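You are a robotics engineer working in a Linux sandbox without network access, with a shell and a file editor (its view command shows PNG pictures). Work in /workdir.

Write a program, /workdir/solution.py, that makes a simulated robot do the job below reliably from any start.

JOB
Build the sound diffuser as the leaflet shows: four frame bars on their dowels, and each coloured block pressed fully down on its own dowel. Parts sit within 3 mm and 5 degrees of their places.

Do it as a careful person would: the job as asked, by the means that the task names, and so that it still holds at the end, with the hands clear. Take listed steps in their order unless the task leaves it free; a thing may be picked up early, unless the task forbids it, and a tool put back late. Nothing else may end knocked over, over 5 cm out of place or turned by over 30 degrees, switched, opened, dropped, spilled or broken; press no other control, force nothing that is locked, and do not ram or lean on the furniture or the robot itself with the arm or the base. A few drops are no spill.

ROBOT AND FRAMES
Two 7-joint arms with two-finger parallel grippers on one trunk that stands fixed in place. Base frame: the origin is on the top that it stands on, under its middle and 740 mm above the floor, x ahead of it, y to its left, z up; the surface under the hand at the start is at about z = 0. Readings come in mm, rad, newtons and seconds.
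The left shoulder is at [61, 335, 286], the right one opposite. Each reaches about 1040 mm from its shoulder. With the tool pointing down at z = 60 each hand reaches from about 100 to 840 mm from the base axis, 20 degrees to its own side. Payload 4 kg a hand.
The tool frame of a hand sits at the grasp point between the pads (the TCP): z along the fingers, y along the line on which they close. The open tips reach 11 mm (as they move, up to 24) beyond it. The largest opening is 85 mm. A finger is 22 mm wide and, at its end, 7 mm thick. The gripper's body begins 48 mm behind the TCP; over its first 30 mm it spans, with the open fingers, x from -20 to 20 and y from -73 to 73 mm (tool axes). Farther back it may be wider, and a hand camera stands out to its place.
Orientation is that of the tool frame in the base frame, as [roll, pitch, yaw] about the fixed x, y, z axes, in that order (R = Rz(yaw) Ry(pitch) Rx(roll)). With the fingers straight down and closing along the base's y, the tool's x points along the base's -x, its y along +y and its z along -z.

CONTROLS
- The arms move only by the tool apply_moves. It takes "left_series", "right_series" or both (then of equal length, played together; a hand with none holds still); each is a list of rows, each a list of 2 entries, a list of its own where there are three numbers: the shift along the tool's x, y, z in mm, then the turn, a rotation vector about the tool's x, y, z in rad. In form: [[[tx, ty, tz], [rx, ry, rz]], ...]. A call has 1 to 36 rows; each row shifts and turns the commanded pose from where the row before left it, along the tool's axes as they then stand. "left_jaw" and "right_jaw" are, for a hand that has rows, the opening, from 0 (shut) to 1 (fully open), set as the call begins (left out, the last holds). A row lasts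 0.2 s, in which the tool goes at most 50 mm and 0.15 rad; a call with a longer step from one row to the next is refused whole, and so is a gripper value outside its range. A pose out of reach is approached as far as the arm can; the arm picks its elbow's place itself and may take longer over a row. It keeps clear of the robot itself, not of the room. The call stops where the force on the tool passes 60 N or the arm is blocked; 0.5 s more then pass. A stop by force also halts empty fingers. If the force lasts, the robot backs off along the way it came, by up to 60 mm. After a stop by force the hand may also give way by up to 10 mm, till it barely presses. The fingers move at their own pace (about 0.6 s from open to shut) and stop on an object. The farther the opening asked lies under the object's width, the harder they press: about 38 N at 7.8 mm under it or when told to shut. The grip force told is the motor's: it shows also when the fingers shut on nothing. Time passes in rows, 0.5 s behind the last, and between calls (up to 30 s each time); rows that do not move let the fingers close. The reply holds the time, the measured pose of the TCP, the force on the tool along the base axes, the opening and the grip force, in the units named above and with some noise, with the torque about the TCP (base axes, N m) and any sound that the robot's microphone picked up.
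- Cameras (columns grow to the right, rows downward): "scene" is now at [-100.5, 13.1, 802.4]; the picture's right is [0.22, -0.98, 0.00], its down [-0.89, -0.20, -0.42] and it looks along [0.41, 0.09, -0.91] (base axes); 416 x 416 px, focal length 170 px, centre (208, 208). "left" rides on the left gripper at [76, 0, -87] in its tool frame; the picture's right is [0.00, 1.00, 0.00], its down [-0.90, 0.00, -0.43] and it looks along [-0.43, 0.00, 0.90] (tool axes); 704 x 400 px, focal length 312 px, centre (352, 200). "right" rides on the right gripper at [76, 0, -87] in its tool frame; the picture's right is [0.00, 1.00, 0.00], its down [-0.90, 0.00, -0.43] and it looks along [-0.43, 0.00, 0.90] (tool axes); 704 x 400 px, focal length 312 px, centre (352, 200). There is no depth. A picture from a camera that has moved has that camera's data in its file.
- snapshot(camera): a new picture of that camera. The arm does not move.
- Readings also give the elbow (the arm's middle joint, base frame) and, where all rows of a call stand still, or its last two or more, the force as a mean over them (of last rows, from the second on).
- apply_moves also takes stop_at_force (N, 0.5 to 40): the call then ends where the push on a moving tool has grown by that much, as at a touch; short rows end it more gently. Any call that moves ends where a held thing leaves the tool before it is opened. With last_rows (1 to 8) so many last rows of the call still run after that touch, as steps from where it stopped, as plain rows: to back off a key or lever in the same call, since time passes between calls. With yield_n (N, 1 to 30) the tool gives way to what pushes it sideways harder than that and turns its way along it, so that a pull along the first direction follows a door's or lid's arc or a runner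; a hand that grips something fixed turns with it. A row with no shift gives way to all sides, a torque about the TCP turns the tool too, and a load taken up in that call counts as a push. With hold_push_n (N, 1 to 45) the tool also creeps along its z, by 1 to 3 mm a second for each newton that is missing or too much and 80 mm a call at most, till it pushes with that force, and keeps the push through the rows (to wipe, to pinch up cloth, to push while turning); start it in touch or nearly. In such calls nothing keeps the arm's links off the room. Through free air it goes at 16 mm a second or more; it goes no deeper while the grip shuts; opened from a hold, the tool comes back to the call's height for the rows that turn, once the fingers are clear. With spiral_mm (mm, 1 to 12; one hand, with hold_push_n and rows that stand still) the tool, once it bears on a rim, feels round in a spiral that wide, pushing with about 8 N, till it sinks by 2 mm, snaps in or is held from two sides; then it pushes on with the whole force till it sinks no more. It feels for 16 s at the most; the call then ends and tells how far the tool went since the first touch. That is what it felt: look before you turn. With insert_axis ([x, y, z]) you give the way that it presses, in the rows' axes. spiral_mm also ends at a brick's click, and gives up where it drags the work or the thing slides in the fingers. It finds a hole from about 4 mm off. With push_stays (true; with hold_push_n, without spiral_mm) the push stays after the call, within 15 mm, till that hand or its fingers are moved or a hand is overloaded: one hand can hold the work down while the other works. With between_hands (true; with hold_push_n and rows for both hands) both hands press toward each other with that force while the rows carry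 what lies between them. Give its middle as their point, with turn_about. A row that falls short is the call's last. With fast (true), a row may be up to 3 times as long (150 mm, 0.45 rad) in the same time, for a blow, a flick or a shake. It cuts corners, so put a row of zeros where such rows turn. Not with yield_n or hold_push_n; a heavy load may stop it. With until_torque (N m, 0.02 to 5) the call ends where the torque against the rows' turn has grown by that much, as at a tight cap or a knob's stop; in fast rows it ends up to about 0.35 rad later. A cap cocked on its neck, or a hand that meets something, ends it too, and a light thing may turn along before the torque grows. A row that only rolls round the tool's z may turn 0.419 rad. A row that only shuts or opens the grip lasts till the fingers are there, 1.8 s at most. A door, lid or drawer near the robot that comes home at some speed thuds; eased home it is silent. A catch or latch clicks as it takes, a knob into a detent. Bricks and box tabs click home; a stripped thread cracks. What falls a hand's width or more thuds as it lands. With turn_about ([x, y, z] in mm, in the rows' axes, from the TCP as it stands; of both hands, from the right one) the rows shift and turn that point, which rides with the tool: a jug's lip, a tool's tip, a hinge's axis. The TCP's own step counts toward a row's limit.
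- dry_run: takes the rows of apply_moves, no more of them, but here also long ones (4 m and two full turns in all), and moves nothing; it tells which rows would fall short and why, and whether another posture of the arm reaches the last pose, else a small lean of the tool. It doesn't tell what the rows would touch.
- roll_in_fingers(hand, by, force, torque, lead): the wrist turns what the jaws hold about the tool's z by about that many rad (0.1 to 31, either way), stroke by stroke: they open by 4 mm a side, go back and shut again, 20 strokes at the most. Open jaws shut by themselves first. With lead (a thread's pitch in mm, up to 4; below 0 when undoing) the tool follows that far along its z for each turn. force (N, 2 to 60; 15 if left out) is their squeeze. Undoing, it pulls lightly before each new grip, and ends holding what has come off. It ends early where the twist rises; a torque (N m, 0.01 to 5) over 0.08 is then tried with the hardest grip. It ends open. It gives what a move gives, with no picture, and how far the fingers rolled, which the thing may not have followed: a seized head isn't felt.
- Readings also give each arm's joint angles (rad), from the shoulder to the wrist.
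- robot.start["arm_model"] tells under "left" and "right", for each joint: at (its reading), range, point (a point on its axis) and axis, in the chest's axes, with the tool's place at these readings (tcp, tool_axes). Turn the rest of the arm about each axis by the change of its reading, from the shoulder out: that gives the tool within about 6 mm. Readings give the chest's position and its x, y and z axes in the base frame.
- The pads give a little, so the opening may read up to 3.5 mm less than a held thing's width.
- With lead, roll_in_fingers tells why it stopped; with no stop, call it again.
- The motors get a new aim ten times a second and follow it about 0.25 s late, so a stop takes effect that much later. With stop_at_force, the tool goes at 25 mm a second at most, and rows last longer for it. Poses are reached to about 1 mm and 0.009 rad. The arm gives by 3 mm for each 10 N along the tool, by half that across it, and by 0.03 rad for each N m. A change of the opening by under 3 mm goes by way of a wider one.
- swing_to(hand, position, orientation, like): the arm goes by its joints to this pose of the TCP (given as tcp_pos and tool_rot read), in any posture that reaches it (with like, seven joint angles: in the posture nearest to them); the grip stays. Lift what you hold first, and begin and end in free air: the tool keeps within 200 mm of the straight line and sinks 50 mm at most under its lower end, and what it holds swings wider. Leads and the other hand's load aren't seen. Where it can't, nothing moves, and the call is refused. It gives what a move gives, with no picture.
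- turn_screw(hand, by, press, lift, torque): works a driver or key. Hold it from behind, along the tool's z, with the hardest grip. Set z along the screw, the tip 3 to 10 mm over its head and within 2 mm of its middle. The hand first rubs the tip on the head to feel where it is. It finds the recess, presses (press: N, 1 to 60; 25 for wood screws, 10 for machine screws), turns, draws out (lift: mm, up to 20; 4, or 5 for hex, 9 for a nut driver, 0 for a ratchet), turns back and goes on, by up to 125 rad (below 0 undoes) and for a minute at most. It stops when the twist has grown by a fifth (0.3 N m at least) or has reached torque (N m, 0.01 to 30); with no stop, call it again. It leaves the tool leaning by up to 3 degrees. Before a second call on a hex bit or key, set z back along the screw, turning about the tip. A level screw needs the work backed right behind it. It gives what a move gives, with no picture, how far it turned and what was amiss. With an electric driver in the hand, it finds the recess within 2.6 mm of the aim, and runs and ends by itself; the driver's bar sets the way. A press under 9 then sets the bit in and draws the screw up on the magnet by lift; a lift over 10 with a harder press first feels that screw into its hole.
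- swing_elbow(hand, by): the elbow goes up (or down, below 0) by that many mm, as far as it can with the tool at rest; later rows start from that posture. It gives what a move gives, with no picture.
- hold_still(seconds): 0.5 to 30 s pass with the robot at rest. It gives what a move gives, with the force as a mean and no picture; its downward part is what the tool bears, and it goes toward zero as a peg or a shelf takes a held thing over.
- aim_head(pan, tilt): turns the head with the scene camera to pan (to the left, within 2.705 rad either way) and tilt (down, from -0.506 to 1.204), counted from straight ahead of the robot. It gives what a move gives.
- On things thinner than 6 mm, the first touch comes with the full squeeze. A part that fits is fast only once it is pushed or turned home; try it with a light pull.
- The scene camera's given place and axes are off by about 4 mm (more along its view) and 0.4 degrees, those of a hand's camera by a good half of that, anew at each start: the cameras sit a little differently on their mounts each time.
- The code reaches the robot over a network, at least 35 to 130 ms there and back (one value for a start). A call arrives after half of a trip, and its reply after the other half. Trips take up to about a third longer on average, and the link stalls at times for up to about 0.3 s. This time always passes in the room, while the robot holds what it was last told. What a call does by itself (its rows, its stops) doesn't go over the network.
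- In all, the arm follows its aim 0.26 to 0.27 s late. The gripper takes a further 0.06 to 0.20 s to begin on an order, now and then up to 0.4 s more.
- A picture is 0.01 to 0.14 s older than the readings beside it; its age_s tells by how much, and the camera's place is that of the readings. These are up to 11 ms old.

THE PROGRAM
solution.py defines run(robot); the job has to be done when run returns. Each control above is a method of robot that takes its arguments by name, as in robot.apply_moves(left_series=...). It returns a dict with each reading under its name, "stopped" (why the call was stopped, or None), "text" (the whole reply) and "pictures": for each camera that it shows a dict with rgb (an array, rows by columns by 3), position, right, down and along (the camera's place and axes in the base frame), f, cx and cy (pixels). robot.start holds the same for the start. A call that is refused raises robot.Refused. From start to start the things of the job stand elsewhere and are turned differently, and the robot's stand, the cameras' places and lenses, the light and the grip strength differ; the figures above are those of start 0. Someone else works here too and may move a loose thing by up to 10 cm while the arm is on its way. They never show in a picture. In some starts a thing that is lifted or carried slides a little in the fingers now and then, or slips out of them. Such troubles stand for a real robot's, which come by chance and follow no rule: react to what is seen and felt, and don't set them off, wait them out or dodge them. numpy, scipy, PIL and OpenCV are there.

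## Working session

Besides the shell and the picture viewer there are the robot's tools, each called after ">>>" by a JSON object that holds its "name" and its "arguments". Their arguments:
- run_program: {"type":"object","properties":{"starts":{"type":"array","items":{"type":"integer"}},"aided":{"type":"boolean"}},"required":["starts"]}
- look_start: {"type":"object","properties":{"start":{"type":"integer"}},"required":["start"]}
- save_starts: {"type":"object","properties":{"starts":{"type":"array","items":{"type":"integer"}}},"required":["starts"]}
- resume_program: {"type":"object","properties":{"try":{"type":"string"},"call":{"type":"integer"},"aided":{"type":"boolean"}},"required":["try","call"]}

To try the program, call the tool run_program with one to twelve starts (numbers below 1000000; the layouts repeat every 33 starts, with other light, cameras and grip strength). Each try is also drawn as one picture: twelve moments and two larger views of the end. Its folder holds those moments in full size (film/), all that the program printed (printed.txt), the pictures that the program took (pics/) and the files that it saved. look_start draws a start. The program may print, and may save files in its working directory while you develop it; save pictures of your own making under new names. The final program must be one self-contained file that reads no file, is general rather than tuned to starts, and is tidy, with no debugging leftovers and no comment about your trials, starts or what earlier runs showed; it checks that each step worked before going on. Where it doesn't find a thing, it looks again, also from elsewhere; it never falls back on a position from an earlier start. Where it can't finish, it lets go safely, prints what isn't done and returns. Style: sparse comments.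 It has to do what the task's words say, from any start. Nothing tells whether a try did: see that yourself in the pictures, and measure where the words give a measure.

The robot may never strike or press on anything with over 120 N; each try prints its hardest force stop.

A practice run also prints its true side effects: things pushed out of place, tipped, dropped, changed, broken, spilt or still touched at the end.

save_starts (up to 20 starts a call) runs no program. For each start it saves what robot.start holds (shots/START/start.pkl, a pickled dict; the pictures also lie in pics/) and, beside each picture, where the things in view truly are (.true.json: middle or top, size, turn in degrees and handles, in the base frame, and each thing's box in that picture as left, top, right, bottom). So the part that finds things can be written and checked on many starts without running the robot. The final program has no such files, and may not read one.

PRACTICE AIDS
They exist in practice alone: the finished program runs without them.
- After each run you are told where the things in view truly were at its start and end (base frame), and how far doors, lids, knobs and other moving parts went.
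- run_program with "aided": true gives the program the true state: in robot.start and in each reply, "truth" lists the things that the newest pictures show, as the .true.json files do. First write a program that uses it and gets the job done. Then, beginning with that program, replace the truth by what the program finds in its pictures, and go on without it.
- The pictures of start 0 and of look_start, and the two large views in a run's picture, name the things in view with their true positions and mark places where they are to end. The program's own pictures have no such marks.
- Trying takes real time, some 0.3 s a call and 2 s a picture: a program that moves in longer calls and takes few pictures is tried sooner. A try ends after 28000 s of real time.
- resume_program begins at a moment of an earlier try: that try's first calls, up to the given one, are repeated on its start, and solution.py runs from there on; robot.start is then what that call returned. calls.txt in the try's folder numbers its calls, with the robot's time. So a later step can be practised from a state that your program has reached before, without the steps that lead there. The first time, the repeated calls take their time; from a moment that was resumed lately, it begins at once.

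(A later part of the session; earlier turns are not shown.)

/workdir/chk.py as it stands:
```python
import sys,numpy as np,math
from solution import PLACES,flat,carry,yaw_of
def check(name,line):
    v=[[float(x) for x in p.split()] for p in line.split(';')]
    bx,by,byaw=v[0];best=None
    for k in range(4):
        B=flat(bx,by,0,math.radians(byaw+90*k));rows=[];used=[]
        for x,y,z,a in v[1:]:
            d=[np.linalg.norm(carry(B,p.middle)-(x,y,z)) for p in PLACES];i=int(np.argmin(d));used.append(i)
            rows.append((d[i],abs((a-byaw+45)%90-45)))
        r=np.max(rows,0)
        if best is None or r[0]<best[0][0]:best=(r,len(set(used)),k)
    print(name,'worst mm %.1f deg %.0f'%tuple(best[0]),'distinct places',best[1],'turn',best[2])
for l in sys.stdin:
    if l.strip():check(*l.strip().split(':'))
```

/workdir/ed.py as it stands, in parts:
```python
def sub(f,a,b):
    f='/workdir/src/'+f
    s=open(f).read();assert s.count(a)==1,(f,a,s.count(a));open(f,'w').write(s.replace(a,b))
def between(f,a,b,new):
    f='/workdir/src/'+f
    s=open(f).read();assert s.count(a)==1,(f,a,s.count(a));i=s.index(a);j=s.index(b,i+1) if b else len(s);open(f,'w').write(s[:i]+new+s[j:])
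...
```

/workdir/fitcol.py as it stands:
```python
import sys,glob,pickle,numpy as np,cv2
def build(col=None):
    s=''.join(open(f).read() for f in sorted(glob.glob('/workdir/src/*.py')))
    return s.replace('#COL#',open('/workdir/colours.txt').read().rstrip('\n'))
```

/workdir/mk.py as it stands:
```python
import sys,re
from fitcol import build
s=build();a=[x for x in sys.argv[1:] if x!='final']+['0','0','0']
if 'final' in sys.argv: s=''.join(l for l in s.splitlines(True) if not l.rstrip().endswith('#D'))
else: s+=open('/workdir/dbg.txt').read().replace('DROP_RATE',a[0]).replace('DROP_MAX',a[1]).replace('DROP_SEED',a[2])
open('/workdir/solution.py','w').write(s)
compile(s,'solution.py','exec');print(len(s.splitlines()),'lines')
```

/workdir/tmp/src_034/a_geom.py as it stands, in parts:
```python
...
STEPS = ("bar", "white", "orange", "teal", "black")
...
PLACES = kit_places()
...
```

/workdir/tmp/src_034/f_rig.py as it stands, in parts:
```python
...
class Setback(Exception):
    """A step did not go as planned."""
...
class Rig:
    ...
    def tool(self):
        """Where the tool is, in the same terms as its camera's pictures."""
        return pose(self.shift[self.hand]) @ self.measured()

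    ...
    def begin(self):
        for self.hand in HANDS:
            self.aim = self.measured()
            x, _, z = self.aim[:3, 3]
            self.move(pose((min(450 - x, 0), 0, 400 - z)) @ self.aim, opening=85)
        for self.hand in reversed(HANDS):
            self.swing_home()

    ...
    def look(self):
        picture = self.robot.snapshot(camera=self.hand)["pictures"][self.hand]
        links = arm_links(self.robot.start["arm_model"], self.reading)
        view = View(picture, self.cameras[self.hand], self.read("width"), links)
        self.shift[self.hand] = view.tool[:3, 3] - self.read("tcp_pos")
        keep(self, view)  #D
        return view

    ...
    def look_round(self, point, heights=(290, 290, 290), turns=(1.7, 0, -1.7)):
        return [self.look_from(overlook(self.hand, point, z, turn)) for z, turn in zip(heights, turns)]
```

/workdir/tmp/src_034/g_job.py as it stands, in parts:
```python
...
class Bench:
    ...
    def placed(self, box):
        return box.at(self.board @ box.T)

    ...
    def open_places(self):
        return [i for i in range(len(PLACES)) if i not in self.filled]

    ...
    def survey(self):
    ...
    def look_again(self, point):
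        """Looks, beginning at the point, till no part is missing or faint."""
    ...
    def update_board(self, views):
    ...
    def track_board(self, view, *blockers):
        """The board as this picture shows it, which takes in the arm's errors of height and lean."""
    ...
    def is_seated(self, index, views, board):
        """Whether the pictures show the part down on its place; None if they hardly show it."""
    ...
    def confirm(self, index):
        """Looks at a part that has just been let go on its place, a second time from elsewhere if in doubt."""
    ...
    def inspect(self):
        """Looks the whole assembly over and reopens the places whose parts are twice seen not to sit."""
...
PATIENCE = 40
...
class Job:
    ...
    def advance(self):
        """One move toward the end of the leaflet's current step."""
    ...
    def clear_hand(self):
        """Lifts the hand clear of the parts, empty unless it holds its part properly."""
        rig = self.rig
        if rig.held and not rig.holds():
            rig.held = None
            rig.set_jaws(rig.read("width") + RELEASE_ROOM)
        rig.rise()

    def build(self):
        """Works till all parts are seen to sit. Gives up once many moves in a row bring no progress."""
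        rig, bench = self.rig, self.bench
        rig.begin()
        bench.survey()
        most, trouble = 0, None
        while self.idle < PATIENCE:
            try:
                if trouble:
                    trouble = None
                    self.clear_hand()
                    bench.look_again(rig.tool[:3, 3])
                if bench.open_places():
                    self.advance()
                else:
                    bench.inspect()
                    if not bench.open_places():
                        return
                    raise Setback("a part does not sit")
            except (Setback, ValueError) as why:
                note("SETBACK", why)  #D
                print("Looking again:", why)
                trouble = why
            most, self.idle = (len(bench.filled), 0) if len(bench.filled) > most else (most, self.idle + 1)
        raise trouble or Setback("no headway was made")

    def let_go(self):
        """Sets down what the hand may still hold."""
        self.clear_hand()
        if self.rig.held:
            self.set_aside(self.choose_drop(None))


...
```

```bash
cd /workdir && cat src/a_geom.py; ls runs | tail -16; cat runs/034_start106/printed.txt 2>/dev/null
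```

```text
"""Builds the sound diffuser tile: frame bars first, then the blocks from the shortest to the tallest."""
import copy
import functools
import itertools
import math

import cv2
import numpy as np
from scipy import ndimage
from scipy.spatial.transform import Rotation

PI = math.pi
HANDS = ("left", "right")

# The kit, in mm. PATTERN is the leaflet's view from above, with the board's label at the bottom.
PATTERN = (("black", "orange", "teal", "white"),
           ("white", "teal", None, "black"),
           ("teal", "black", "orange", "teal"),
           ("orange", None, "white", "orange"))
SIZE = {"bar": (168, 18, 18), "white": (36, 36, 35), "orange": (36, 36, 60), "teal": (36, 36, 85),
        "black": (36, 36, 110), "board": (187, 187, 20)}
STEPS = ("bar", "white", "orange", "teal", "black")
PITCH = 37.4
BAR_PLACE = (-9.1, 84.3)
BAR_HOLES = (-54.7, 54.7)
BOARD_TOP, DOWEL_TOP, DOWEL_RADIUS = 20.0, 30.0, 3.4
BLOCK_CHAMFER, BEVEL = 1.5, 0.5

# The robot, in mm.
SHOULDER = {"left": np.array([60.0, 330.0, 286.0]), "right": np.array([60.0, -330.0, 286.0])}
UPPER_ARM, FOREARM, WRIST = 420.8, 314.4, 309.5
CAMERA_PLACE = {"left": (75.8, 0.0, -86.6), "right": (75.7, 0.0, -88.4)}
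CAMERA_TILT = 0.4449


def pose(at=(0, 0, 0), turn=(0, 0, 0)):
    T = np.eye(4)
    T[:3, :3] = Rotation.from_rotvec(turn).as_matrix()
    T[:3, 3] = at
    return T


def flat(x, y, z, yaw):
    return pose((x, y, z), (0, 0, yaw))


def raised(T, by):
    return pose((0, 0, by)) @ T


def inv(T):
    out = np.eye(4)
    out[:3, :3] = T[:3, :3].T
    out[:3, 3] = -T[:3, :3].T @ T[:3, 3]
    return out


def carry(T, points):
    return np.asarray(points, float) @ T[:3, :3].T + T[:3, 3]


def yaw_of(T):
    return math.atan2(T[1, 0], T[0, 0])


def wrap(angle, period=2 * PI):
    return (angle + period / 2) % period - period / 2


def gap(A, B):
    return float(np.linalg.norm(A[:3, 3] - B[:3, 3]))


def angle(A, B):
    return float(Rotation.from_matrix(A[:3, :3].T @ B[:3, :3]).magnitude())


CORNERS = np.array(list(itertools.product((-1.0, 1.0), repeat=3)))


class Box:
    """A box with its middle and axes at T. A part's holes open toward its -z."""

    def __init__(self, T, size, kind=None):
        self.T, self.size, self.kind = T, np.array(size, float), kind

    def at(self, T):
        return Box(T, self.size, self.kind)

    @property
    def middle(self):
        return self.T[:3, 3]

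    @property
    def top(self):
        return float(self.corners()[:, 2].max())

    @property
    def bottom(self):
        return float(self.corners()[:, 2].min())

    def corners(self, grow=0.0):
        return carry(self.T, CORNERS * (self.size / 2 + grow))

    def distance(self, points):
        q = np.abs(carry(inv(self.T), points)) - self.size / 2
        return np.linalg.norm(np.maximum(q, 0), axis=-1) + np.minimum(q.max(-1), 0)

    def hides(self, eye, points, grow=0.0):
        back = inv(self.T)
        origin = carry(back, eye)
        ray = carry(back, points) - origin + 1e-9
        a, b = (-self.size / 2 - grow - origin) / ray, (self.size / 2 + grow - origin) / ray
        enter, leave = np.minimum(a, b).max(-1), np.maximum(a, b).min(-1)
        return (enter < leave) & (enter < 1) & (leave > 0)

    def surface(self, step, centred=False):
        """The corners or the centres of a grid's cells on the faces, and normals as long as each point's area."""
        points, normals = [], []
        for axis, sign in itertools.product(range(3), (-1, 1)):
            lines = [np.linspace(-s / 2, s / 2, math.ceil(s / step) + 1) for s in self.size]
            lines = [(line[1:] + line[:-1]) / 2 if centred else line for line in lines]
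            lines[axis] = [sign * self.size[axis] / 2]
            face = np.stack(np.meshgrid(*lines), -1).reshape(-1, 3)
            area = self.size.prod() / self.size[axis] / len(face)
            points.append(carry(self.T, face))
            normals.append(np.tile(sign * area * self.T[:3, axis], (len(face), 1)))
        return np.vstack(points), np.vstack(normals)

    def edges(self, eye, step):
        """Points on the edges that face the eye, their directions, and which lie on the outline."""
        half, local = self.size / 2, carry(inv(self.T), eye)
        near = np.linalg.norm(local) < 200
        points, tangents, outline = [np.zeros((0, 3))], [np.zeros((0, 3))], [np.zeros(0, bool)]
        for (axis, i, j), si, sj in itertools.product(((0, 1, 2), (1, 0, 2), (2, 0, 1)), (-1, 1), (-1, 1)):
            faces = (si * local[i] > half[i], sj * local[j] > half[j])
            cut = BLOCK_CHAMFER * (j == 2 and sj > 0) if self.kind in STEPS[1:] else BEVEL
            slope = si * local[i] + sj * local[j] > half[i] + half[j] - cut
            if all(faces):
                insets = [(0, cut), (cut, 0)] if near and cut > 1 else [(cut / 2, cut / 2)]
            else:
                insets = [(0, cut) if faces[0] != slope else (cut, 0)] * any(faces)
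            along = np.linspace(-half[axis] + 3, half[axis] - 3, max(3, round(self.size[axis] / step)))
            for di, dj in insets:
                line = np.zeros((len(along), 3))
                line[:, axis], line[:, i], line[:, j] = along, si * (half[i] - di), sj * (half[j] - dj)
                points.append(line)
                tangents.append(np.tile(self.T[:3, axis], (len(along), 1)))
                outline.append(np.full(len(along), not all(faces)))
        return carry(self.T, np.vstack(points)), np.vstack(tangents), np.concatenate(outline)


def span(x, y, z):
    return Box(pose([np.mean(r) for r in (x, y, z)]), [abs(r[1] - r[0]) for r in (x, y, z)])


def strut(a, b, width, thickness):
    """A box from a to b whose width lies level or, for a strut in the plane x = 0, along x."""
    a, b = np.asarray(a, float), np.asarray(b, float)
    z = (b - a) / np.linalg.norm(b - a)
    x = np.array([1.0, 0, 0]) if abs(z[0]) < 1e-6 else np.array([-z[1], z[0], 0]) / math.hypot(z[0], z[1])
    T = pose((a + b) / 2)
    T[:3, :3] = np.column_stack([x, np.cross(z, x), z])
    return Box(T, (width, thickness, np.linalg.norm(b - a)))


def tip_reach(width):
    """How far the fingertips lie beyond the TCP at this opening."""
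    return math.sqrt(57.0 ** 2 - (width / 2 - 5.5) ** 2) - 32.9


def fingers(width):
    """The fingers and their links, in the tool frame."""
    y, tip = width / 2, tip_reach(width)
    out = []
    for s in (-1, 1):
        out += [span((-11, 11), (s * y, s * (y + 7.5)), (tip - 38, tip)),
                span((-11, 11), (s * (y + 7), s * (y + 14)), (tip - 40, tip - 6)),
                strut((0, s * (y + 7), tip - 38), (0, s * 13, -88), 39, 13),
                strut((0, s * (y + 5), tip - 43), (0, s * (y + 30), tip - 50), 27, 11),
                strut((0, s * (y + 26), tip - 45), (0, s * (56 + 0.14 * width), tip - 102), 27, 13)]
    return out


HAND_BODY = (span((-20, 20), (-40, 40), (-80, -48)), span((-38, 38), (-40, 40), (-330, -78)),
             span((-57, -35), (-20, 20), (-126, -79)), span((35, 96), (-23, 23), (-120, -76)))
HEAD_POLE = span((-75, 42), (-45, 45), (0, 190))
COLUMNS = [Box(flat(*SHOULDER[hand][:2], 170, turn), (62, 62, 340)) for hand in HANDS for turn in (0, PI / 4)]


def kit_places():
    """Each part's place on the board, in the order of the leaflet's steps."""
    places = [Box(flat(0, 0, 0, k * PI / 2) @ flat(*BAR_PLACE, BOARD_TOP + 9, 0), SIZE["bar"], "bar")
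              for k in range(4)]
    for kind, (row, col) in itertools.product(STEPS, np.ndindex(4, 4)):
        if PATTERN[row][col] == kind:
            T = flat((col - 1.5) * PITCH, (1.5 - row) * PITCH, BOARD_TOP + SIZE[kind][2] / 2, 0)
            places.append(Box(T, SIZE[kind], kind))
    return places


def holes(part):
    offsets = BAR_HOLES if part.kind == "bar" else (0.0,)
    return carry(part.T, [(x, 0, -part.size[2] / 2) for x in offsets])


PLACES = kit_places()
PLATE = Box(flat(0, 0, BOARD_TOP / 2, 0), SIZE["board"], "board")

TABLE = span((-2000, 2000), (-2000, 2000), (-200, 0))
STANCES = [pose(turn=turn) for turn in ((0, 0, 0), (0, PI / 2, 0), (0, -PI / 2, 0), (PI / 2, 0, 0), (-PI / 2, 0, 0),
                                        (PI, 0, 0))]


def standing(kind, stance, x, y, yaw):
    height = abs(stance[2, :3]) @ SIZE[kind]
    return Box(flat(x, y, height / 2, yaw) @ stance, SIZE[kind], kind)
031_start57
031_start60
032_start56
033_start100
033_start101
033_start102
033_start103
033_start104
033_start105
034_start106
034_start107
034_start108
034_start109
034_start110
034_start111
035_start106
Looking again: the orange part slipped out
Looking again: a part does not sit
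Looking again: the orange part is not where it was
Looking again: the orange part is not where it was
Looking again: the orange part slipped out
Looking again: the orange part slipped out
Looking again: the orange part slipped out
Looking again: the orange part slipped out
All parts are fitted.
```

```bash
cd /workdir && sed -n '668,684p;705,716p' runs/034_start106/calls.txt | cut -c1-200; cat > solution.py <<'E'
def run(robot):
    print(robot.start["text"][:900])
    for h in ("left", "right"):
        print(h, robot.start[h + "_width"], robot.start[h + "_grip_force"], robot.start[h + "_tcp_pos"])
    for h in ("left", "right"):
        if abs(robot.start[h + "_tcp_pos"][1]) < 560:
            robot.snapshot(camera=h)
    robot.snapshot(camera="scene")
E
```

```text
668 1173.2 s snapshot
669 1174.6 s dry_run
670 1179.2 s apply_moves
671 1179.3 s snapshot
672 1181.2 s apply_moves
673 1181.5 s snapshot
674 1182.3 s apply_moves
675 1184.3 s apply_moves
676 1186.3 s apply_moves
677 1188.9 s apply_moves
678 1191.0 s apply_moves
679 1192.8 s apply_moves
680 1196.0 s apply_moves
681 1196.2 s snapshot
682 1200.4 s apply_moves
683 1200.5 s snapshot
684 1204.9 s apply_moves
705 1267.7 s apply_moves
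706 1267.8 s snapshot
707 1269.9 s apply_moves
708 1270.0 s snapshot
709 1270.8 s apply_moves
710 1272.8 s apply_moves
711 1274.7 s apply_moves
712 1277.2 s apply_moves
713 1278.8 s apply_moves
714 1281.8 s apply_moves
715 1282.0 s snapshot
716 1286.4 s apply_moves
```

>>> {"name": "resume_program", "arguments": {"try": "034_start106", "call": 712}}

```text
start 106: the program ran to its end; ended at 1277 s after 2 calls; force stops 0; side effects: none; picture: runs/036_start106/film.png
truly, at the start (base frame, mm): diffuser back board middle [325.0, 90.0, 15.0], turned -90.0 degrees; frame bar middle [347.0, 362.0, 9.0], turned -177.0 degrees; frame bar middle [135.0, -111.0, 9.0], turned 60.0 degrees; frame bar middle [419.0, 438.0, 9.0], turned 20.0 degrees; frame bar middle [300.0, -183.0, 9.0], turned -3.0 degrees; white block middle [240.0, 229.0, 18.0], turned -153.0 degrees; white block middle [170.0, 36.0, 18.0], turned 102.0 degrees; white block middle [53.0, 200.0, 18.0], turned 8.0 degrees; orange block middle [167.0, 179.0, 30.0], turned 148.0 degrees; orange block middle [196.0, 379.0, 30.0], turned 168.0 degrees; orange block middle [447.0, -86.0, 30.0], turned 145.0 degrees; orange block middle [336.0, 310.0, 30.0], turned -173.0 degrees; teal block middle [354.0, -105.0, 43.0], turned 143.0 degrees; teal block middle [412.0, 256.0, 43.0], turned -160.0 degrees; teal block middle [571.0, -178.0, 43.0], turned -19.0 degrees; teal block middle [466.0, 171.0, 43.0], turned -59.0 degrees
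truly, at the end (base frame, mm): diffuser back board middle [324.0, 91.0, 15.0], turned -91.0 degrees; frame bar middle [332.0, 6.0, 29.0], turned 179.0 degrees; frame bar middle [316.0, 175.0, 29.0], turned -1.0 degrees; frame bar middle [239.0, 83.0, 29.0], turned -91.0 degrees; frame bar middle [409.0, 99.0, 29.0], turned -91.0 degrees; white block middle [268.0, 73.0, 38.0], turned 89.0 degrees; white block middle [379.0, 34.0, 38.0], turned -90.0 degrees; orange block middle [305.0, 72.0, 50.0], turned -1.0 degrees; orange block middle [333.0, -120.0, 18.0], turned 24.0 degrees; orange block middle [269.0, 148.0, 50.0], turned 89.0 degrees; teal block middle [306.0, 147.0, 63.0], turned 179.0 degrees; teal block middle [343.0, 109.0, 63.0], turned 90.0 degrees; teal block middle [304.0, 35.0, 63.0], turned 179.0 degrees; teal block middle [380.0, 71.0, 63.0], turned -91.0 degrees; black block middle [381.0, 146.0, 75.0], turned -91.0 degrees; black block middle [306.0, 110.0, 75.0], turned -1.0 degrees
time: 1277.2
left_tcp_pos: [320.7, -115.8, 191.9]
left_tool_rot: [-3.136, 0.801, 3.138]
left_wrist_force: [0.3, -0.6, 1.0]
left_moment: [-0.01, 0.0, 0.0]
left_width: 0.0
left_grip_force: 23.0
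left_joint angles: [0.874, 0.841, -1.011, 1.787, 1.454, 1.566, 0.74]
left_elbow: [261.9, 97.9, 569.5]
right_tcp_pos: [230.5, -619.9, 399.7]
right_tool_rot: [3.142, 0.004, -0.801]
right_wrist_force: [-0.2, -0.4, 0.5]
right_moment: [0.01, 0.01, -0.02]
right_width: 42.2
right_grip_force: 0.0
right_joint angles: [-1.147, 0.058, -0.112, 1.503, 0.007, 1.585, 0.232]
right_elbow: [63.3, -353.4, 706.9]
left joints allow a turn about the tool's z of: [2.269, -3.84]
chest position: [0.2, -0.2, 285.8]
chest axes: [[1.0, 0.0, 0.0], [0.0, 1.0, 0.0], [0.0, 0.0, 1.0]]
head pan, tilt: [0.344, 1.107]
stopped in row 6 (left hand): the held thing left the tool; the commanded pose is now the measured one
left 0.0 23.0 [320.7, -115.8, 191.9]
right 42.2 0.0 [230.5, -619.9, 399.7]
```

>>> {"name": "resume_program", "arguments": {"try": "034_start106", "call": 711}}

```text
start 106: the program ran to its end; ended at 1275 s after 2 calls; force stops 0; side effects: dif orange1 is still touched; picture: runs/037_start106/film.png
truly, at the start (base frame, mm): diffuser back board middle [325.0, 90.0, 15.0], turned -90.0 degrees; frame bar middle [347.0, 362.0, 9.0], turned -177.0 degrees; frame bar middle [135.0, -111.0, 9.0], turned 60.0 degrees; frame bar middle [419.0, 438.0, 9.0], turned 20.0 degrees; frame bar middle [300.0, -183.0, 9.0], turned -3.0 degrees; white block middle [240.0, 229.0, 18.0], turned -153.0 degrees; white block middle [170.0, 36.0, 18.0], turned 102.0 degrees; white block middle [53.0, 200.0, 18.0], turned 8.0 degrees; orange block middle [167.0, 179.0, 30.0], turned 148.0 degrees; orange block middle [196.0, 379.0, 30.0], turned 168.0 degrees; orange block middle [447.0, -86.0, 30.0], turned 145.0 degrees; orange block middle [336.0, 310.0, 30.0], turned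 -173.0 degrees; teal block middle [354.0, -105.0, 43.0], turned 143.0 degrees; teal block middle [412.0, 256.0, 43.0], turned -160.0 degrees; teal block middle [571.0, -178.0, 43.0], turned -19.0 degrees; teal block middle [466.0, 171.0, 43.0], turned -59.0 degrees
truly, at the end (base frame, mm): diffuser back board middle [324.0, 91.0, 15.0], turned -91.0 degrees; frame bar middle [332.0, 6.0, 29.0], turned 179.0 degrees; frame bar middle [316.0, 175.0, 29.0], turned -1.0 degrees; frame bar middle [239.0, 83.0, 29.0], turned -91.0 degrees; frame bar middle [409.0, 99.0, 29.0], turned -91.0 degrees; white block middle [268.0, 73.0, 38.0], turned 89.0 degrees; white block middle [379.0, 34.0, 38.0], turned -90.0 degrees; orange block middle [305.0, 72.0, 50.0], turned -1.0 degrees; orange block middle [331.0, -117.0, 18.0], turned -80.0 degrees; orange block middle [269.0, 148.0, 50.0], turned 89.0 degrees; teal block middle [306.0, 147.0, 63.0], turned 179.0 degrees; teal block middle [343.0, 109.0, 63.0], turned 90.0 degrees; teal block middle [304.0, 35.0, 63.0], turned 179.0 degrees; teal block middle [380.0, 71.0, 63.0], turned -91.0 degrees; black block middle [381.0, 146.0, 75.0], turned -91.0 degrees; black block middle [306.0, 110.0, 75.0], turned -1.0 degrees
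time: 1274.7
left_tcp_pos: [320.7, -116.9, 32.4]
left_tool_rot: [-3.14, 0.801, 3.131]
left_wrist_force: [0.3, -0.6, 1.1]
left_mean force: [-0.05, -0.05, 0.2]
left_moment: [-0.02, 0.0, -0.04]
left_width: 36.1
left_grip_force: 29.6
left_joint angles: [0.965, 1.145, -0.833, 1.84, 1.689, 1.491, 0.449]
left_elbow: [284.6, 20.2, 462.8]
right_tcp_pos: [230.4, -619.9, 399.9]
right_tool_rot: [-3.142, 0.004, -0.801]
right_wrist_force: [0.1, 0.1, -0.5]
right_mean force: [0.19, -0.03, -0.14]
right_moment: [-0.01, 0.01, 0.02]
right_width: 41.9
right_grip_force: 0.1
right_joint angles: [-1.147, 0.058, -0.112, 1.503, 0.007, 1.585, 0.232]
right_elbow: [67.3, -356.2, 706.4]
left joints allow a turn about the tool's z of: [2.618, -3.665]
chest position: [0.2, -0.2, 285.8]
chest axes: [[1.0, 0.0, 0.0], [0.0, 1.0, 0.0], [0.0, 0.0, 1.0]]
head pan, tilt: [0.344, 1.107]
left 36.1 29.6 [320.7, -116.9, 32.4]
right 41.9 0.1 [230.4, -619.9, 399.9]
```

```bash
cd /workdir && ls runs/036_start106/pics runs/037_start106/pics 2>/dev/null
```

```text
runs/036_start106/pics:
772_left.json
772_left.png
773_scene.json
773_scene.png

runs/037_start106/pics:
771_left.json
771_left.png
772_scene.json
772_scene.png
```

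```bash
cd /workdir && cp solution.py tmp/probe.py && cp tmp/final_034.py solution.py && python - <<'E'
import cv2,numpy as np
a=cv2.imread('runs/037_start106/pics/771_left.png');b=cv2.imread('runs/036_start106/pics/772_left.png')
cv2.imwrite('tmp/m.png',np.vstack([a,b]))
E
```

```text
(no output)
```

View /workdir/tmp/m.png

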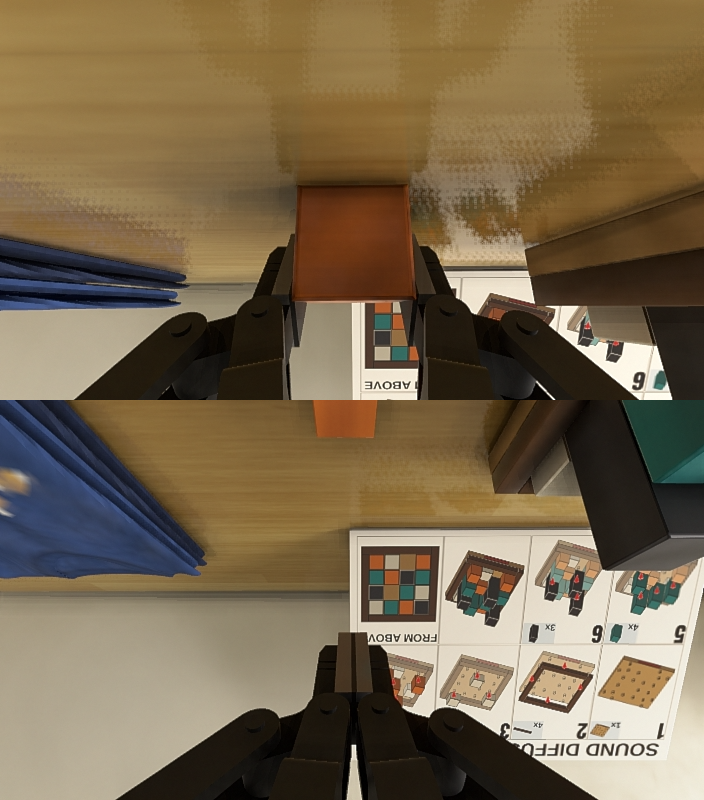

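```bash
cd /workdir && cat > solution.py <<'E'
def run(robot):
    def go(rows):
        r = robot.apply_moves(left_series=rows)
        print(r["time"], r["left_tcp_pos"], r["left_width"], r["left_grip_force"], r["left_wrist_force"], r["left_moment"], r["stopped"], r.get("heard"))
        return r
    for d in (7, 13, 25):
        go([[[0, 0, -d], [0, 0, 0]]])
        robot.snapshot(camera="left")
    for _ in range(4):
        go([[[28, 0, -28], [0, 0, 0]]])
        robot.snapshot(camera="left")
E
```

```text
(no output)
```

>>> {"name": "resume_program", "arguments": {"try": "034_start106", "call": 711}}

```text
start 106: the program ran to its end; ended at 1283 s after 14 calls; force stops 0; side effects: dif orange1 is still touched; picture: runs/038_start106/film.png
truly, at the start (base frame, mm): diffuser back board middle [325.0, 90.0, 15.0], turned -90.0 degrees; frame bar middle [347.0, 362.0, 9.0], turned -177.0 degrees; frame bar middle [135.0, -111.0, 9.0], turned 60.0 degrees; frame bar middle [419.0, 438.0, 9.0], turned 20.0 degrees; frame bar middle [300.0, -183.0, 9.0], turned -3.0 degrees; white block middle [240.0, 229.0, 18.0], turned -153.0 degrees; white block middle [170.0, 36.0, 18.0], turned 102.0 degrees; white block middle [53.0, 200.0, 18.0], turned 8.0 degrees; orange block middle [167.0, 179.0, 30.0], turned 148.0 degrees; orange block middle [196.0, 379.0, 30.0], turned 168.0 degrees; orange block middle [447.0, -86.0, 30.0], turned 145.0 degrees; orange block middle [336.0, 310.0, 30.0], turned -173.0 degrees; teal block middle [354.0, -105.0, 43.0], turned 143.0 degrees; teal block middle [412.0, 256.0, 43.0], turned -160.0 degrees; teal block middle [571.0, -178.0, 43.0], turned -19.0 degrees; teal block middle [466.0, 171.0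, 43.0], turned -59.0 degrees
truly, at the end (base frame, mm): diffuser back board middle [324.0, 91.0, 15.0], turned -91.0 degrees; frame bar middle [332.0, 6.0, 29.0], turned 179.0 degrees; frame bar middle [239.0, 83.0, 29.0], turned -91.0 degrees; frame bar middle [409.0, 99.0, 29.0], turned -91.0 degrees; white block middle [268.0, 73.0, 38.0], turned 89.0 degrees; white block middle [379.0, 34.0, 38.0], turned -90.0 degrees; orange block middle [305.0, 72.0, 50.0], turned -1.0 degrees; orange block middle [140.0, -116.0, 49.0], turned -81.0 degrees; orange block middle [269.0, 148.0, 50.0], turned 89.0 degrees; teal block middle [306.0, 147.0, 63.0], turned 179.0 degrees; teal block middle [343.0, 109.0, 63.0], turned 90.0 degrees; teal block middle [304.0, 35.0, 63.0], turned 179.0 degrees; teal block middle [380.0, 71.0, 63.0], turned -91.0 degrees; black block middle [381.0, 146.0, 75.0], turned -91.0 degrees; black block middle [306.0, 110.0, 75.0], turned -1.0 degrees; black block middle [342.0, 34.0, 75.0], turned -1.0 degrees
1275.5 [315.6, -116.3, 37.6] 36.1 29.5 [-1.1, 0.3, 0.4] [-0.03, 0.02, -0.03] None None
1276.5 [306.0, -116.3, 47.3] 36.1 29.3 [-0.2, 0.9, -1.3] [0.01, -0.02, 0.01] None None
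1278.2 [287.6, -115.9, 64.7] 36.1 29.6 [-0.1, -0.1, -0.1] [0.03, -0.01, -0.01] None None
1279.2 [247.8, -116.0, 65.0] 36.1 30.3 [-0.6, 0.3, -0.8] [0.01, -0.01, 0.02] None None
1280.2 [208.4, -116.1, 64.1] 36.1 30.0 [0.5, 0.9, -0.8] [-0.01, 0.03, -0.01] None None
1281.9 [168.8, -116.7, 63.6] 36.1 29.1 [0.9, 0.0, -0.5] [0.01, -0.03, -0.03] None None
1282.9 [130.5, -115.6, 62.4] 36.1 29.9 [1.1, 0.6, -0.6] [0.02, 0.02, 0.0] None None
```

```bash
cd /workdir && cp tmp/final_034.py solution.py; cat runs/038_start106/printed.txt; ls runs/038_start106/pics
```

```text
1275.5 [315.6, -116.3, 37.6] 36.1 29.5 [-1.1, 0.3, 0.4] [-0.03, 0.02, -0.03] None None
1276.5 [306.0, -116.3, 47.3] 36.1 29.3 [-0.2, 0.9, -1.3] [0.01, -0.02, 0.01] None None
1278.2 [287.6, -115.9, 64.7] 36.1 29.6 [-0.1, -0.1, -0.1] [0.03, -0.01, -0.01] None None
1279.2 [247.8, -116.0, 65.0] 36.1 30.3 [-0.6, 0.3, -0.8] [0.01, -0.01, 0.02] None None
1280.2 [208.4, -116.1, 64.1] 36.1 30.0 [0.5, 0.9, -0.8] [-0.01, 0.03, -0.01] None None
1281.9 [168.8, -116.7, 63.6] 36.1 29.1 [0.9, 0.0, -0.5] [0.01, -0.03, -0.03] None None
1282.9 [130.5, -115.6, 62.4] 36.1 29.9 [1.1, 0.6, -0.6] [0.02, 0.02, 0.0] None None
773_left.json
773_left.png
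775_left.json
775_left.png
777_left.json
777_left.png
779_left.json
779_left.png
781_left.json
781_left.png
783_left.json
783_left.png
785_left.json
785_left.png
```

```bash
cd /workdir && diff -rq src tmp/src_034; python - <<'E'
from ed import *
between('g_job.py','    def confirm(self, index):','    def inspect(self):','''    def confirm(self, index):
        """Looks at a part that has just been let go on its place. One picture may do for a bar, not for a block."""
        view, place = self.rig.look(), self.placed(PLACES[index])
        if place.kind == "bar" and self.is_seated(index, [view], self.track_board(view, place)):
            return True
        views = self.rig.look_round(self.board[:3, 3], (230, 230, 230))
        self.update_board(views)
        return self.is_seated(index, views, self.board)

''')
E
sed -n '/def hover/,/^def [a-z]*(/p;/def backed_off/,/^$/p' src/e_plan.py; grep -n "open_places" src/*.py
```

```text
def backed_off(tool, by):
    """The pose from which the open fingers slide down round a part."""
    up = (0, 0, 1) - tool[2, 1] * tool[:3, 1]
    return pose(by * up / np.linalg.norm(up)) @ tool

def hover(tool, held, height, least=50):
    """The pose above in which the hand and its load are clear of this height."""
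    return raised(tool, max(height - outline(tool, held)[:, 2].min(), least))


def robot_room(hand, points):
    """How far the points keep from the columns of the arms and of the head."""
    columns = [(*SHOULDER[h][:2], 60, 350 if h == hand else 750) for h in HANDS] + [(-15, 0, 64, 900)]
    return min(np.hypot(points[:, 0] - x, points[:, 1] - y).min(initial=200, where=points[:, 2] < top) - radius
               for x, y, radius, top in columns)


def pose_cost(hand, tool, held, room, obstacles):
    """What it costs to grip or let go of the held part at this pose."""
    slack, tilt = reach_slack(hand, tool), heading(tool)[1]
    if slack < 0 or not -1.25 < tilt < 0.85:
        return math.inf
    above = hover(tool, held, SAFE_HEIGHT)
    slack = min(slack, reach_slack(hand, above), *(robot_room(hand, outline(T)) / 15 for T in (tool, above)))
    if slack < 0:
        return math.inf
    way = [tool] + [backed_off(tool, by) for by in (20, 45) if abs(tool[2, 1]) > 0.03]
    free = min(clearance(carry(T, hand_points(grip_width(held), room)), obstacles) for T in way)
    if free < 0:
        return math.inf
    return 3 * max(0, 1 - slack) ** 2 + 3 * max(0, 1 - free / 7) ** 2 + 2 * tilt ** 2


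def grip_width(held):
    return float(held.size[np.argmax(abs(held.T[1, :3]))])


def grips(part):
src/g_job.py:41:    def open_places(self):
src/g_job.py:46:        counts = {kind: sum(PLACES[i].kind == kind for i in self.open_places()) - known.count(kind) for kind in STEPS}
src/g_job.py:271:        for i in bench.open_places():
src/g_job.py:584:        kind, holding = PLACES[bench.open_places()[0]].kind, rig.held is not None
src/g_job.py:617:                if bench.open_places():
src/g_job.py:621:                    if not bench.open_places():
src/g_job.py:647:    left = [PLACES[i].kind for i in job.bench.open_places()]
```

```bash
cd /workdir && python - <<'E'
from ed import *
sub('g_job.py','''    def open_places(self):
        return [i for i in range(len(PLACES)) if i not in self.filled]
''','''    def open_places(self, kinds=STEPS):
        return [i for i, place in enumerate(PLACES) if place.kind in kinds and i not in self.filled]
''')
between('g_job.py','    def build(self):','    def let_go(self):','''    def complete(self, kinds):
        """Works till all parts of these kinds are seen to sit. Gives up after many moves without progress."""
        rig, bench = self.rig, self.bench
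        most, trouble = len(bench.filled), None
        while self.idle < PATIENCE:
            try:
                if trouble:
                    trouble = None
                    self.clear_hand()
                    bench.look_again(rig.tool[:3, 3])
                if bench.open_places(kinds):
                    self.advance()
                else:
                    bench.inspect()
                    if not bench.open_places(kinds):
                        return
                    raise Setback("a part does not sit")
            except (Setback, ValueError) as why:
                note("SETBACK", why)  #D
                print("Looking again:", why)
                trouble = why
            most, self.idle = (len(bench.filled), 0) if len(bench.filled) > most else (most, self.idle + 1)
        raise trouble or Setback("no headway was made")

    def build(self):
        self.rig.begin()
        self.bench.survey()
        for step in range(len(STEPS)):
            self.complete(STEPS[:step + 1])

''')
E
python mk.py; cat lg.sh
```

```text
1978 lines
#!/bin/bash
# lg.sh run pattern
grep -E "${2:-^PLAN|SETBACK|INJECT|refound|gone|holes|SLIP|BANNED}" /workdir/runs/$1/log.txt | sed -e 's/array//g; s/  */ /g; s/\[ /[/g; s/\.\([] ,]\)/\1/g' | cut -c1-${3:-150}
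```

>>> {"name": "run_program", "arguments": {"starts": [112,113,114,115]}}

```text
start 112: the program ran to its end; ended at 1091 s after 629 calls; force stops 0; side effects: none; picture: runs/039_start112/film.png
truly, at the start (base frame, mm): diffuser back board middle [243.0, 105.0, 15.0], turned -72.0 degrees; frame bar middle [290.0, 417.0, 9.0], turned 179.0 degrees; frame bar middle [306.0, -142.0, 9.0], turned 178.0 degrees; frame bar middle [398.0, 463.0, 9.0], turned 175.0 degrees; frame bar middle [289.0, -196.0, 9.0], turned 174.0 degrees; white block middle [443.0, 244.0, 18.0], turned -117.0 degrees; white block middle [271.0, -52.0, 18.0], turned -18.0 degrees; white block middle [264.0, 489.0, 18.0], turned 163.0 degrees; orange block middle [106.0, -55.0, 30.0], turned -56.0 degrees; orange block middle [561.0, 416.0, 30.0], turned -156.0 degrees; orange block middle [540.0, -157.0, 30.0], turned 93.0 degrees; teal block middle [411.0, -7.0, 43.0], turned 96.0 degrees; teal block middle [200.0, 345.0, 43.0], turned -97.0 degrees; teal block middle [451.0, 53.0, 43.0], turned 152.0 degrees; teal block middle [283.0, 320.0, 43.0], turned 91.0 degrees; black block middle [342.0, 282.0, 55.0], turned 166.0 degrees
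truly, at the end (base frame, mm): diffuser back board middle [244.0, 107.0, 15.0], turned -71.0 degrees; frame bar middle [167.0, 72.0, 29.0], turned 109.0 degrees; frame bar middle [322.0, 143.0, 29.0], turned 108.0 degrees; frame bar middle [280.0, 30.0, 29.0], turned 18.0 degrees; frame bar middle [209.0, 185.0, 29.0], turned -161.0 degrees; white block middle [197.0, 72.0, 38.0], turned -162.0 degrees; white block middle [244.0, 167.0, 38.0], turned -72.0 degrees; white block middle [315.0, 72.0, 38.0], turned 18.0 degrees; orange block middle [291.0, 143.0, 50.0], turned -72.0 degrees; orange block middle [209.0, 36.0, 50.0], turned 109.0 degrees; orange block middle [173.0, 143.0, 50.0], turned 18.0 degrees; orange block middle [232.0, 84.0, 50.0], turned -161.0 degrees; teal block middle [303.0, 107.0, 63.0], turned 109.0 degrees; teal block middle [244.0, 48.0, 63.0], turned -161.0 degrees; teal block middle [208.0, 155.0, 63.0], turned 19.0 degrees; teal block middle [256.0, 131.0, 63.0], turned 109.0 degrees
Looking again: the bar part did not go onto its dowel
Looking again: the orange part slipped out
All parts are fitted.

start 113: the program ran to its end; ended at 813 s after 523 calls; force stops 0; side effects: none; picture: runs/039_start113/film.png
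truly, at the start (base frame, mm): diffuser back board middle [363.0, -32.0, 15.0], turned -86.0 degrees; frame bar middle [258.0, 269.0, 9.0], turned -179.0 degrees; frame bar middle [253.0, -250.0, 9.0], turned -176.0 degrees; frame bar middle [301.0, 325.0, 9.0], turned -177.0 degrees; frame bar middle [246.0, -337.0, 9.0], turned -177.0 degrees; white block middle [301.0, 152.0, 18.0], turned -102.0 degrees; white block middle [240.0, 119.0, 18.0], turned -153.0 degrees; white block middle [161.0, 191.0, 18.0], turned 109.0 degrees; orange block middle [461.0, -245.0, 30.0], turned 117.0 degrees; orange block middle [38.0, 185.0, 30.0], turned -57.0 degrees; orange block middle [107.0, -99.0, 30.0], turned 145.0 degrees; orange block middle [100.0, 66.0, 30.0], turned 9.0 degrees; teal block middle [218.0, -25.0, 43.0], turned -176.0 degrees; teal block middle [370.0, 133.0, 43.0], turned -98.0 degrees; teal block middle [459.0, 136.0, 43.0], turned -128.0 degrees; teal block middle [347.0, 212.0, 43.0], turned -87.0 degrees
truly, at the end (base frame, mm): diffuser back board middle [363.0, -30.0, 15.0], turned -86.0 degrees; frame bar middle [378.0, -113.0, 29.0], turned 4.0 degrees; frame bar middle [447.0, -15.0, 29.0], turned 94.0 degrees; frame bar middle [279.0, -45.0, 29.0], turned 94.0 degrees; frame bar middle [348.0, 54.0, 29.0], turned -176.0 degrees; white block middle [423.0, -82.0, 38.0], turned 95.0 degrees; white block middle [378.0, 27.0, 38.0], turned -86.0 degrees; white block middle [308.0, -53.0, 38.0], turned 5.0 degrees; orange block middle [346.0, -50.0, 50.0], turned 4.0 degrees; orange block middle [418.0, -7.0, 50.0], turned -176.0 degrees; orange block middle [311.0, -90.0, 50.0], turned 94.0 degrees; orange block middle [303.0, 22.0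, 50.0], turned -86.0 degrees; teal block middle [421.0, -45.0, 63.0], turned -176.0 degrees; teal block middle [340.0, 25.0, 63.0], turned -176.0 degrees; teal block middle [348.0, -87.0, 63.0], turned 94.0 degrees; teal block middle [380.0, -10.0, 63.0], turned -86.0 degrees
All parts are fitted.

start 114: the program ran to its end; ended at 1059 s after 623 calls; force stops 0; side effects: none; picture: runs/039_start114/film.png
truly, at the start (base frame, mm): diffuser back board middle [386.0, 65.0, 15.0], turned 172.0 degrees; frame bar middle [384.0, 320.0, 9.0], turned -178.0 degrees; frame bar middle [287.0, -179.0, 9.0], turned -169.0 degrees; frame bar middle [154.0, 409.0, 9.0], turned -4.0 degrees; frame bar middle [365.0, -248.0, 9.0], turned -179.0 degrees; white block middle [216.0, 262.0, 18.0], turned -81.0 degrees; white block middle [124.0, -116.0, 18.0], turned -53.0 degrees; white block middle [150.0, 335.0, 18.0], turned 69.0 degrees; orange block middle [235.0, -74.0, 30.0], turned -60.0 degrees; orange block middle [394.0, 255.0, 30.0], turned 117.0 degrees; orange block middle [169.0, -8.0, 30.0], turned 15.0 degrees; orange block middle [324.0, 234.0, 30.0], turned 130.0 degrees; teal block middle [134.0, -218.0, 43.0], turned -117.0 degrees; teal block middle [379.0, 457.0, 43.0], turned 103.0 degrees; teal block middle [209.0, 86.0, 43.0], turned 56.0 degrees; teal block middle [104.0, 217.0, 43.0], turned 134.0 degrees
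truly, at the end (base frame, mm): diffuser back board middle [386.0, 66.0, 15.0], turned 172.0 degrees; frame bar middle [301.0, 69.0, 29.0], turned 82.0 degrees; frame bar middle [383.0, -19.0, 29.0], turned -8.0 degrees; frame bar middle [471.0, 62.0, 29.0], turned -98.0 degrees; frame bar middle [389.0, 151.0, 29.0], turned -8.0 degrees; white block middle [376.0, 124.0, 38.0], turned -98.0 degrees; white block middle [439.0, 39.0, 38.0], turned -8.0 degrees; white block middle [323.0, 18.0, 38.0], turned 172.0 degrees; orange block middle [339.0, 129.0, 50.0], turned -8.0 degrees; orange block middle [450.0, 113.0, 50.0], turned -8.0 degrees; orange block middle [370.0, 87.0, 50.0], turned -8.0 degrees; orange block middle [397.0, 7.0, 50.0], turned 172.0 degrees; teal block middle [402.0, 44.0, 63.0], turned 81.0 degrees; teal block middle [445.0, 76.0, 63.0], turned -98.0 degrees; teal block middle [360.0, 13.0, 63.0], turned -98.0 degrees; teal block middle [333.0, 92.0, 63.0], turned 172.0 degrees
Looking again: the bar part slipped out
Looking again: the bar part slipped out
Looking again: the teal part slipped out
Looking again: the teal part slipped out
All parts are fitted.

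start 115: the program ran to its end; ended at 1064 s after 629 calls; force stops 0; side effects: none; picture: runs/039_start115/film.png
truly, at the start (base frame, mm): diffuser back board middle [312.0, -99.0, 15.0], turned -83.0 degrees; frame bar middle [309.0, 178.0, 9.0], turned -179.0 degrees; frame bar middle [296.0, -371.0, 9.0], turned 15.0 degrees; frame bar middle [452.0, 158.0, 9.0], turned -79.0 degrees; frame bar middle [26.0, -184.0, 9.0], turned 129.0 degrees; white block middle [160.0, -33.0, 18.0], turned 33.0 degrees; white block middle [196.0, -297.0, 18.0], turned -11.0 degrees; white block middle [109.0, 60.0, 18.0], turned 94.0 degrees; orange block middle [273.0, -285.0, 30.0], turned -94.0 degrees; orange block middle [374.0, 74.0, 30.0], turned -114.0 degrees; orange block middle [441.0, -256.0, 30.0], turned -153.0 degrees; orange block middle [170.0, 129.0, 30.0], turned -76.0 degrees; teal block middle [349.0, -277.0, 43.0], turned 105.0 degrees; teal block middle [285.0, 77.0, 43.0], turned 105.0 degrees; teal block middle [150.0, -111.0, 43.0], turned 68.0 degrees; teal block middle [156.0, 212.0, 43.0], turned 124.0 degrees
truly, at the end (base frame, mm): diffuser back board middle [310.0, -95.0, 15.0], turned -82.0 degrees; frame bar middle [290.0, -12.0, 29.0], turned 8.0 degrees; frame bar middle [331.0, -177.0, 29.0], turned 8.0 degrees; frame bar middle [393.0, -74.0, 29.0], turned -82.0 degrees; frame bar middle [227.0, -116.0, 29.0], turned -82.0 degrees; white block middle [257.0, -122.0, 38.0], turned 8.0 degrees; white block middle [374.0, -143.0, 38.0], turned -172.0 degrees; orange block middle [294.0, -116.0, 50.0], turned -81.0 degrees; orange block middle [363.0, -69.0, 50.0], turned 98.0 degrees; orange block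 middle [247.0, -47.0, 50.0], turned 98.0 degrees; orange block middle [262.0, -159.0, 50.0], turned -83.0 degrees; teal block middle [299.0, -154.0, 63.0], turned 8.0 degrees; teal block middle [284.0, -42.0, 63.0], turned 8.0 degrees; teal block middle [368.0, -106.0, 63.0], turned -172.0 degrees; teal block middle [326.0, -74.0, 63.0], turned 98.0 degrees; black block middle [337.0, -148.0, 75.0], turned -82.0 degrees
Looking again: the bar part did not go onto its dowel
All parts are fitted.
```

```bash
cd /workdir && for s in 112 113 114 115; do echo == $s; grep "  seated" runs/039_start$s/log.txt | python -c "
import sys,re
rows=[]
for l in sys.stdin:
    t=re.sub(r'\[.*\]','',l).split()
    rows.append((int(t[1]),float(t[2]),float(t[3]),float(t[4]),int(t[5])))
ok=[r for r in rows if r[4]>=20]
print(len(rows),'checks; judged',len(ok))
print('largest off',sorted(ok,key=lambda r:-r[1])[:4])
print('least support',sorted(ok,key=lambda r:r[2])[:4])
"; done; ./lg.sh 039_start112 "SETBACK|  down|  tap" 120 | head -40
```

```text
== 112
60 checks; judged 59
largest off [(2, 6.58, 0.97, 0.74, 70), (3, 2.46, 0.96, 0.88, 77), (7, 2.32, 0.99, 0.92, 69), (1, 2.11, 0.94, 0.93, 80)]
least support [(12, 0.46, 0.76, 0.77, 124), (4, 1.52, 0.78, 0.75, 153), (3, 0.72, 0.81, 0.7, 203), (6, 1.55, 0.81, 0.79, 156)]
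== 113
59 checks; judged 59
largest off [(1, 2.43, 0.93, 0.83, 80), (17, 2.34, 0.93, 0.91, 178), (0, 2.18, 0.95, 0.81, 225), (4, 1.88, 0.96, 0.96, 132)]
least support [(9, 1.21, 0.86, 0.9, 71), (5, 0.99, 0.87, 0.88, 159), (4, 0.9, 0.9, 0.89, 132), (3, 0.53, 0.91, 0.9, 80)]
== 114
60 checks; judged 60
largest off [(3, 7.33, 1.0, 0.95, 56), (1, 4.16, 1.0, 0.97, 61), (5, 2.42, 0.79, 0.83, 157), (3, 2.09, 0.91, 0.58, 174)]
least support [(5, 2.42, 0.79, 0.83, 157), (1, 0.95, 0.8, 0.63, 218), (5, 1.88, 0.8, 0.78, 154), (11, 1.3, 0.84, 0.87, 156)]
== 115
60 checks; judged 60
largest off [(2, 5.57, 0.97, 0.91, 78), (17, 2.59, 0.96, 0.93, 173), (9, 2.57, 0.98, 0.98, 79), (5, 2.5, 0.97, 1.0, 31)]
least support [(12, 1.11, 0.78, 0.83, 126), (8, 0.27, 0.85, 0.87, 40), (8, 0.28, 0.87, 0.83, 123), (8, 1.08, 0.88, 0.85, 203)]
 down 3.55 [0.1, -0.9, -0.4]
 down 2.12 [0.6, -1.1, 0.0]
 down 10.04 [-0.2, 0.0, 0.5]
 tap [0 0 0] -0.1 [-1.1, 2.4, 25.0]
 tap [2 0 0] -0.3 [0.9, 3.1, 24.7]
 tap [-1 1.73 0 ] -0.4 [-0.7, 2.3, 23.7]
 tap [-1 -1.73 0 ] -0.5 [-1.3, 2.7, 23.0]
 tap [1 1.73 0 ] -0.4 [-1.0, 2.5, 24.5]
 tap [-2 0 0] -0.6 [-2.5, 1.3, 23.1]
 tap [1 -1.73 0 ] -0.6 [-0.6, 1.6, 24.0]
 tap [2.94 1.7 0 ] -0.89 [-0.5, 2.6, 21.3]
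 tap [0 3.4 0 ] -0.91 [-2.5, 1.8, 23.5]
 tap [-2.94 1.7 0 ] -1.01 [-0.8, 1.0, 24.0]
 tap [-2.94 -1.7 0 ] -1.31 [-1.7, 3.0, 24.1]
 tap [-0 -3.4 0 ] -1.21 [-0.9, 3.2, 24.2]
 tap [2.94 -1.7 0 ] -1.21 [-0.7, 2.6, 20.7]
 down 9.01 [0.1, -0.6, 1.7]
 tap [0 0 0] -0.1 [-0.5, 2.3, 18.9]
 tap [2 0 0] 0.1 [-0.9, 1.6, 15.4]
 tap [-1 1.73 0 ] -0.2 [-2.7, 0.9, 18.8]
 tap [-1 -1.73 0 ] 0.1 [-1.5, 1.5, 18.6]
 tap [1 1.73 0 ] -0.1 [-1.7, 0.0, 18.6]
 tap [-2 0 0] -0.0 [-0.8, 2.2, 20.7]
 tap [1 -1.73 0 ] -0.0 [-2.4, 2.4, 18.3]
 tap [2.94 1.7 0 ] -0.3 [-3.2, 0.5, 18.9]
 tap [0 3.4 0 ] -0.0 [-1.4, 1.9, 18.1]
 tap [-2.94 1.7 0 ] -0.1 [-1.4, 2.3, 16.6]
 tap [-2.94 -1.7 0 ] -0.1 [0.0, 1.5, 18.3]
 tap [-0 -3.4 0 ] -0.4 [-0.9, 0.9, 17.8]
 tap [2.94 -1.7 0 ] -0.2 [-0.6, 1.9, 17.6]
SETBACK the bar part did not go onto its dowel
 down 3.32 [0.1, 0.6, -0.1]
 down 3.39 [2.0, 0.1, -1.5]
 down 4.29 [0.4, -0.4, -0.3]
 down 2.95 [0.8, -0.5, -0.9]
 down 2.4 [-0.6, -1.6, -0.2]
 down 3.37 [1.3, -0.1, -1.4]
 down 2.75 [-0.3, 0.7, -0.2]
 down 3.07 [1.2, 0.2, 0.6]
SETBACK the orange part slipped out
```

```bash
cd /workdir && python chk.py <<'E'
112:244 107 -71;167 72 29 109;322 143 29 108;280 30 29 18;209 185 29 -161;197 72 38 -162;244 167 38 -72;315 72 38 18;291 143 50 -72;209 36 50 109;173 143 50 18;232 84 50 -161;303 107 63 109;244 48 63 -161;208 155 63 19;256 131 63 109
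113:363 -30 -86;378 -113 29 4;447 -15 29 94;279 -45 29 94;348 54 29 -176;423 -82 38 95;378 27 38 -86;308 -53 38 5;346 -50 50 4;418 -7 50 -176;311 -90 50 94;303 22 50 -86;421 -45 63 -176;340 25 63 -176;348 -87 63 94;380 -10 63 -86
114:386 66 172;301 69 29 82;383 -19 29 -8;471 62 29 -98;389 151 29 -8;376 124 38 -98;439 39 38 -8;323 18 38 172;339 129 50 -8;450 113 50 -8;370 87 50 -8;397 7 50 172;402 44 63 81;445 76 63 -98;360 13 63 -98;333 92 63 172
115:310 -95 -82;290 -12 29 8;331 -177 29 8;393 -74 29 -82;227 -116 29 -82;257 -122 38 8;374 -143 38 -172;294 -116 50 -81;363 -69 50 98;247 -47 50 98;262 -159 50 -83;299 -154 63 8;284 -42 63 8;368 -106 63 -172;326 -74 63 98;337 -148 75 -82
E
```

```text
112 worst mm 1.6 deg 1 distinct places 15 turn 0
113 worst mm 0.9 deg 1 distinct places 15 turn 0
114 worst mm 1.3 deg 1 distinct places 15 turn 0
115 worst mm 1.1 deg 1 distinct places 15 turn 0
```

```bash
cd /workdir && python mk.py final && awk 'length>120' solution.py | wc -l; grep -nE "note\(|trace\(|keep\(|inject|dump|#D|traceback|open\(|pickle|truth" solution.py; cp solution.py tmp/final_040.py; rm -rf tmp/src_040; cp -r src tmp/src_040; md5sum solution.py; python -m pyflakes solution.py 2>&1 | head
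```

```text
1883 lines
0
5b0a93abe997785974d887df82a528ad  solution.py
python3.13: No module named pyflakes
```

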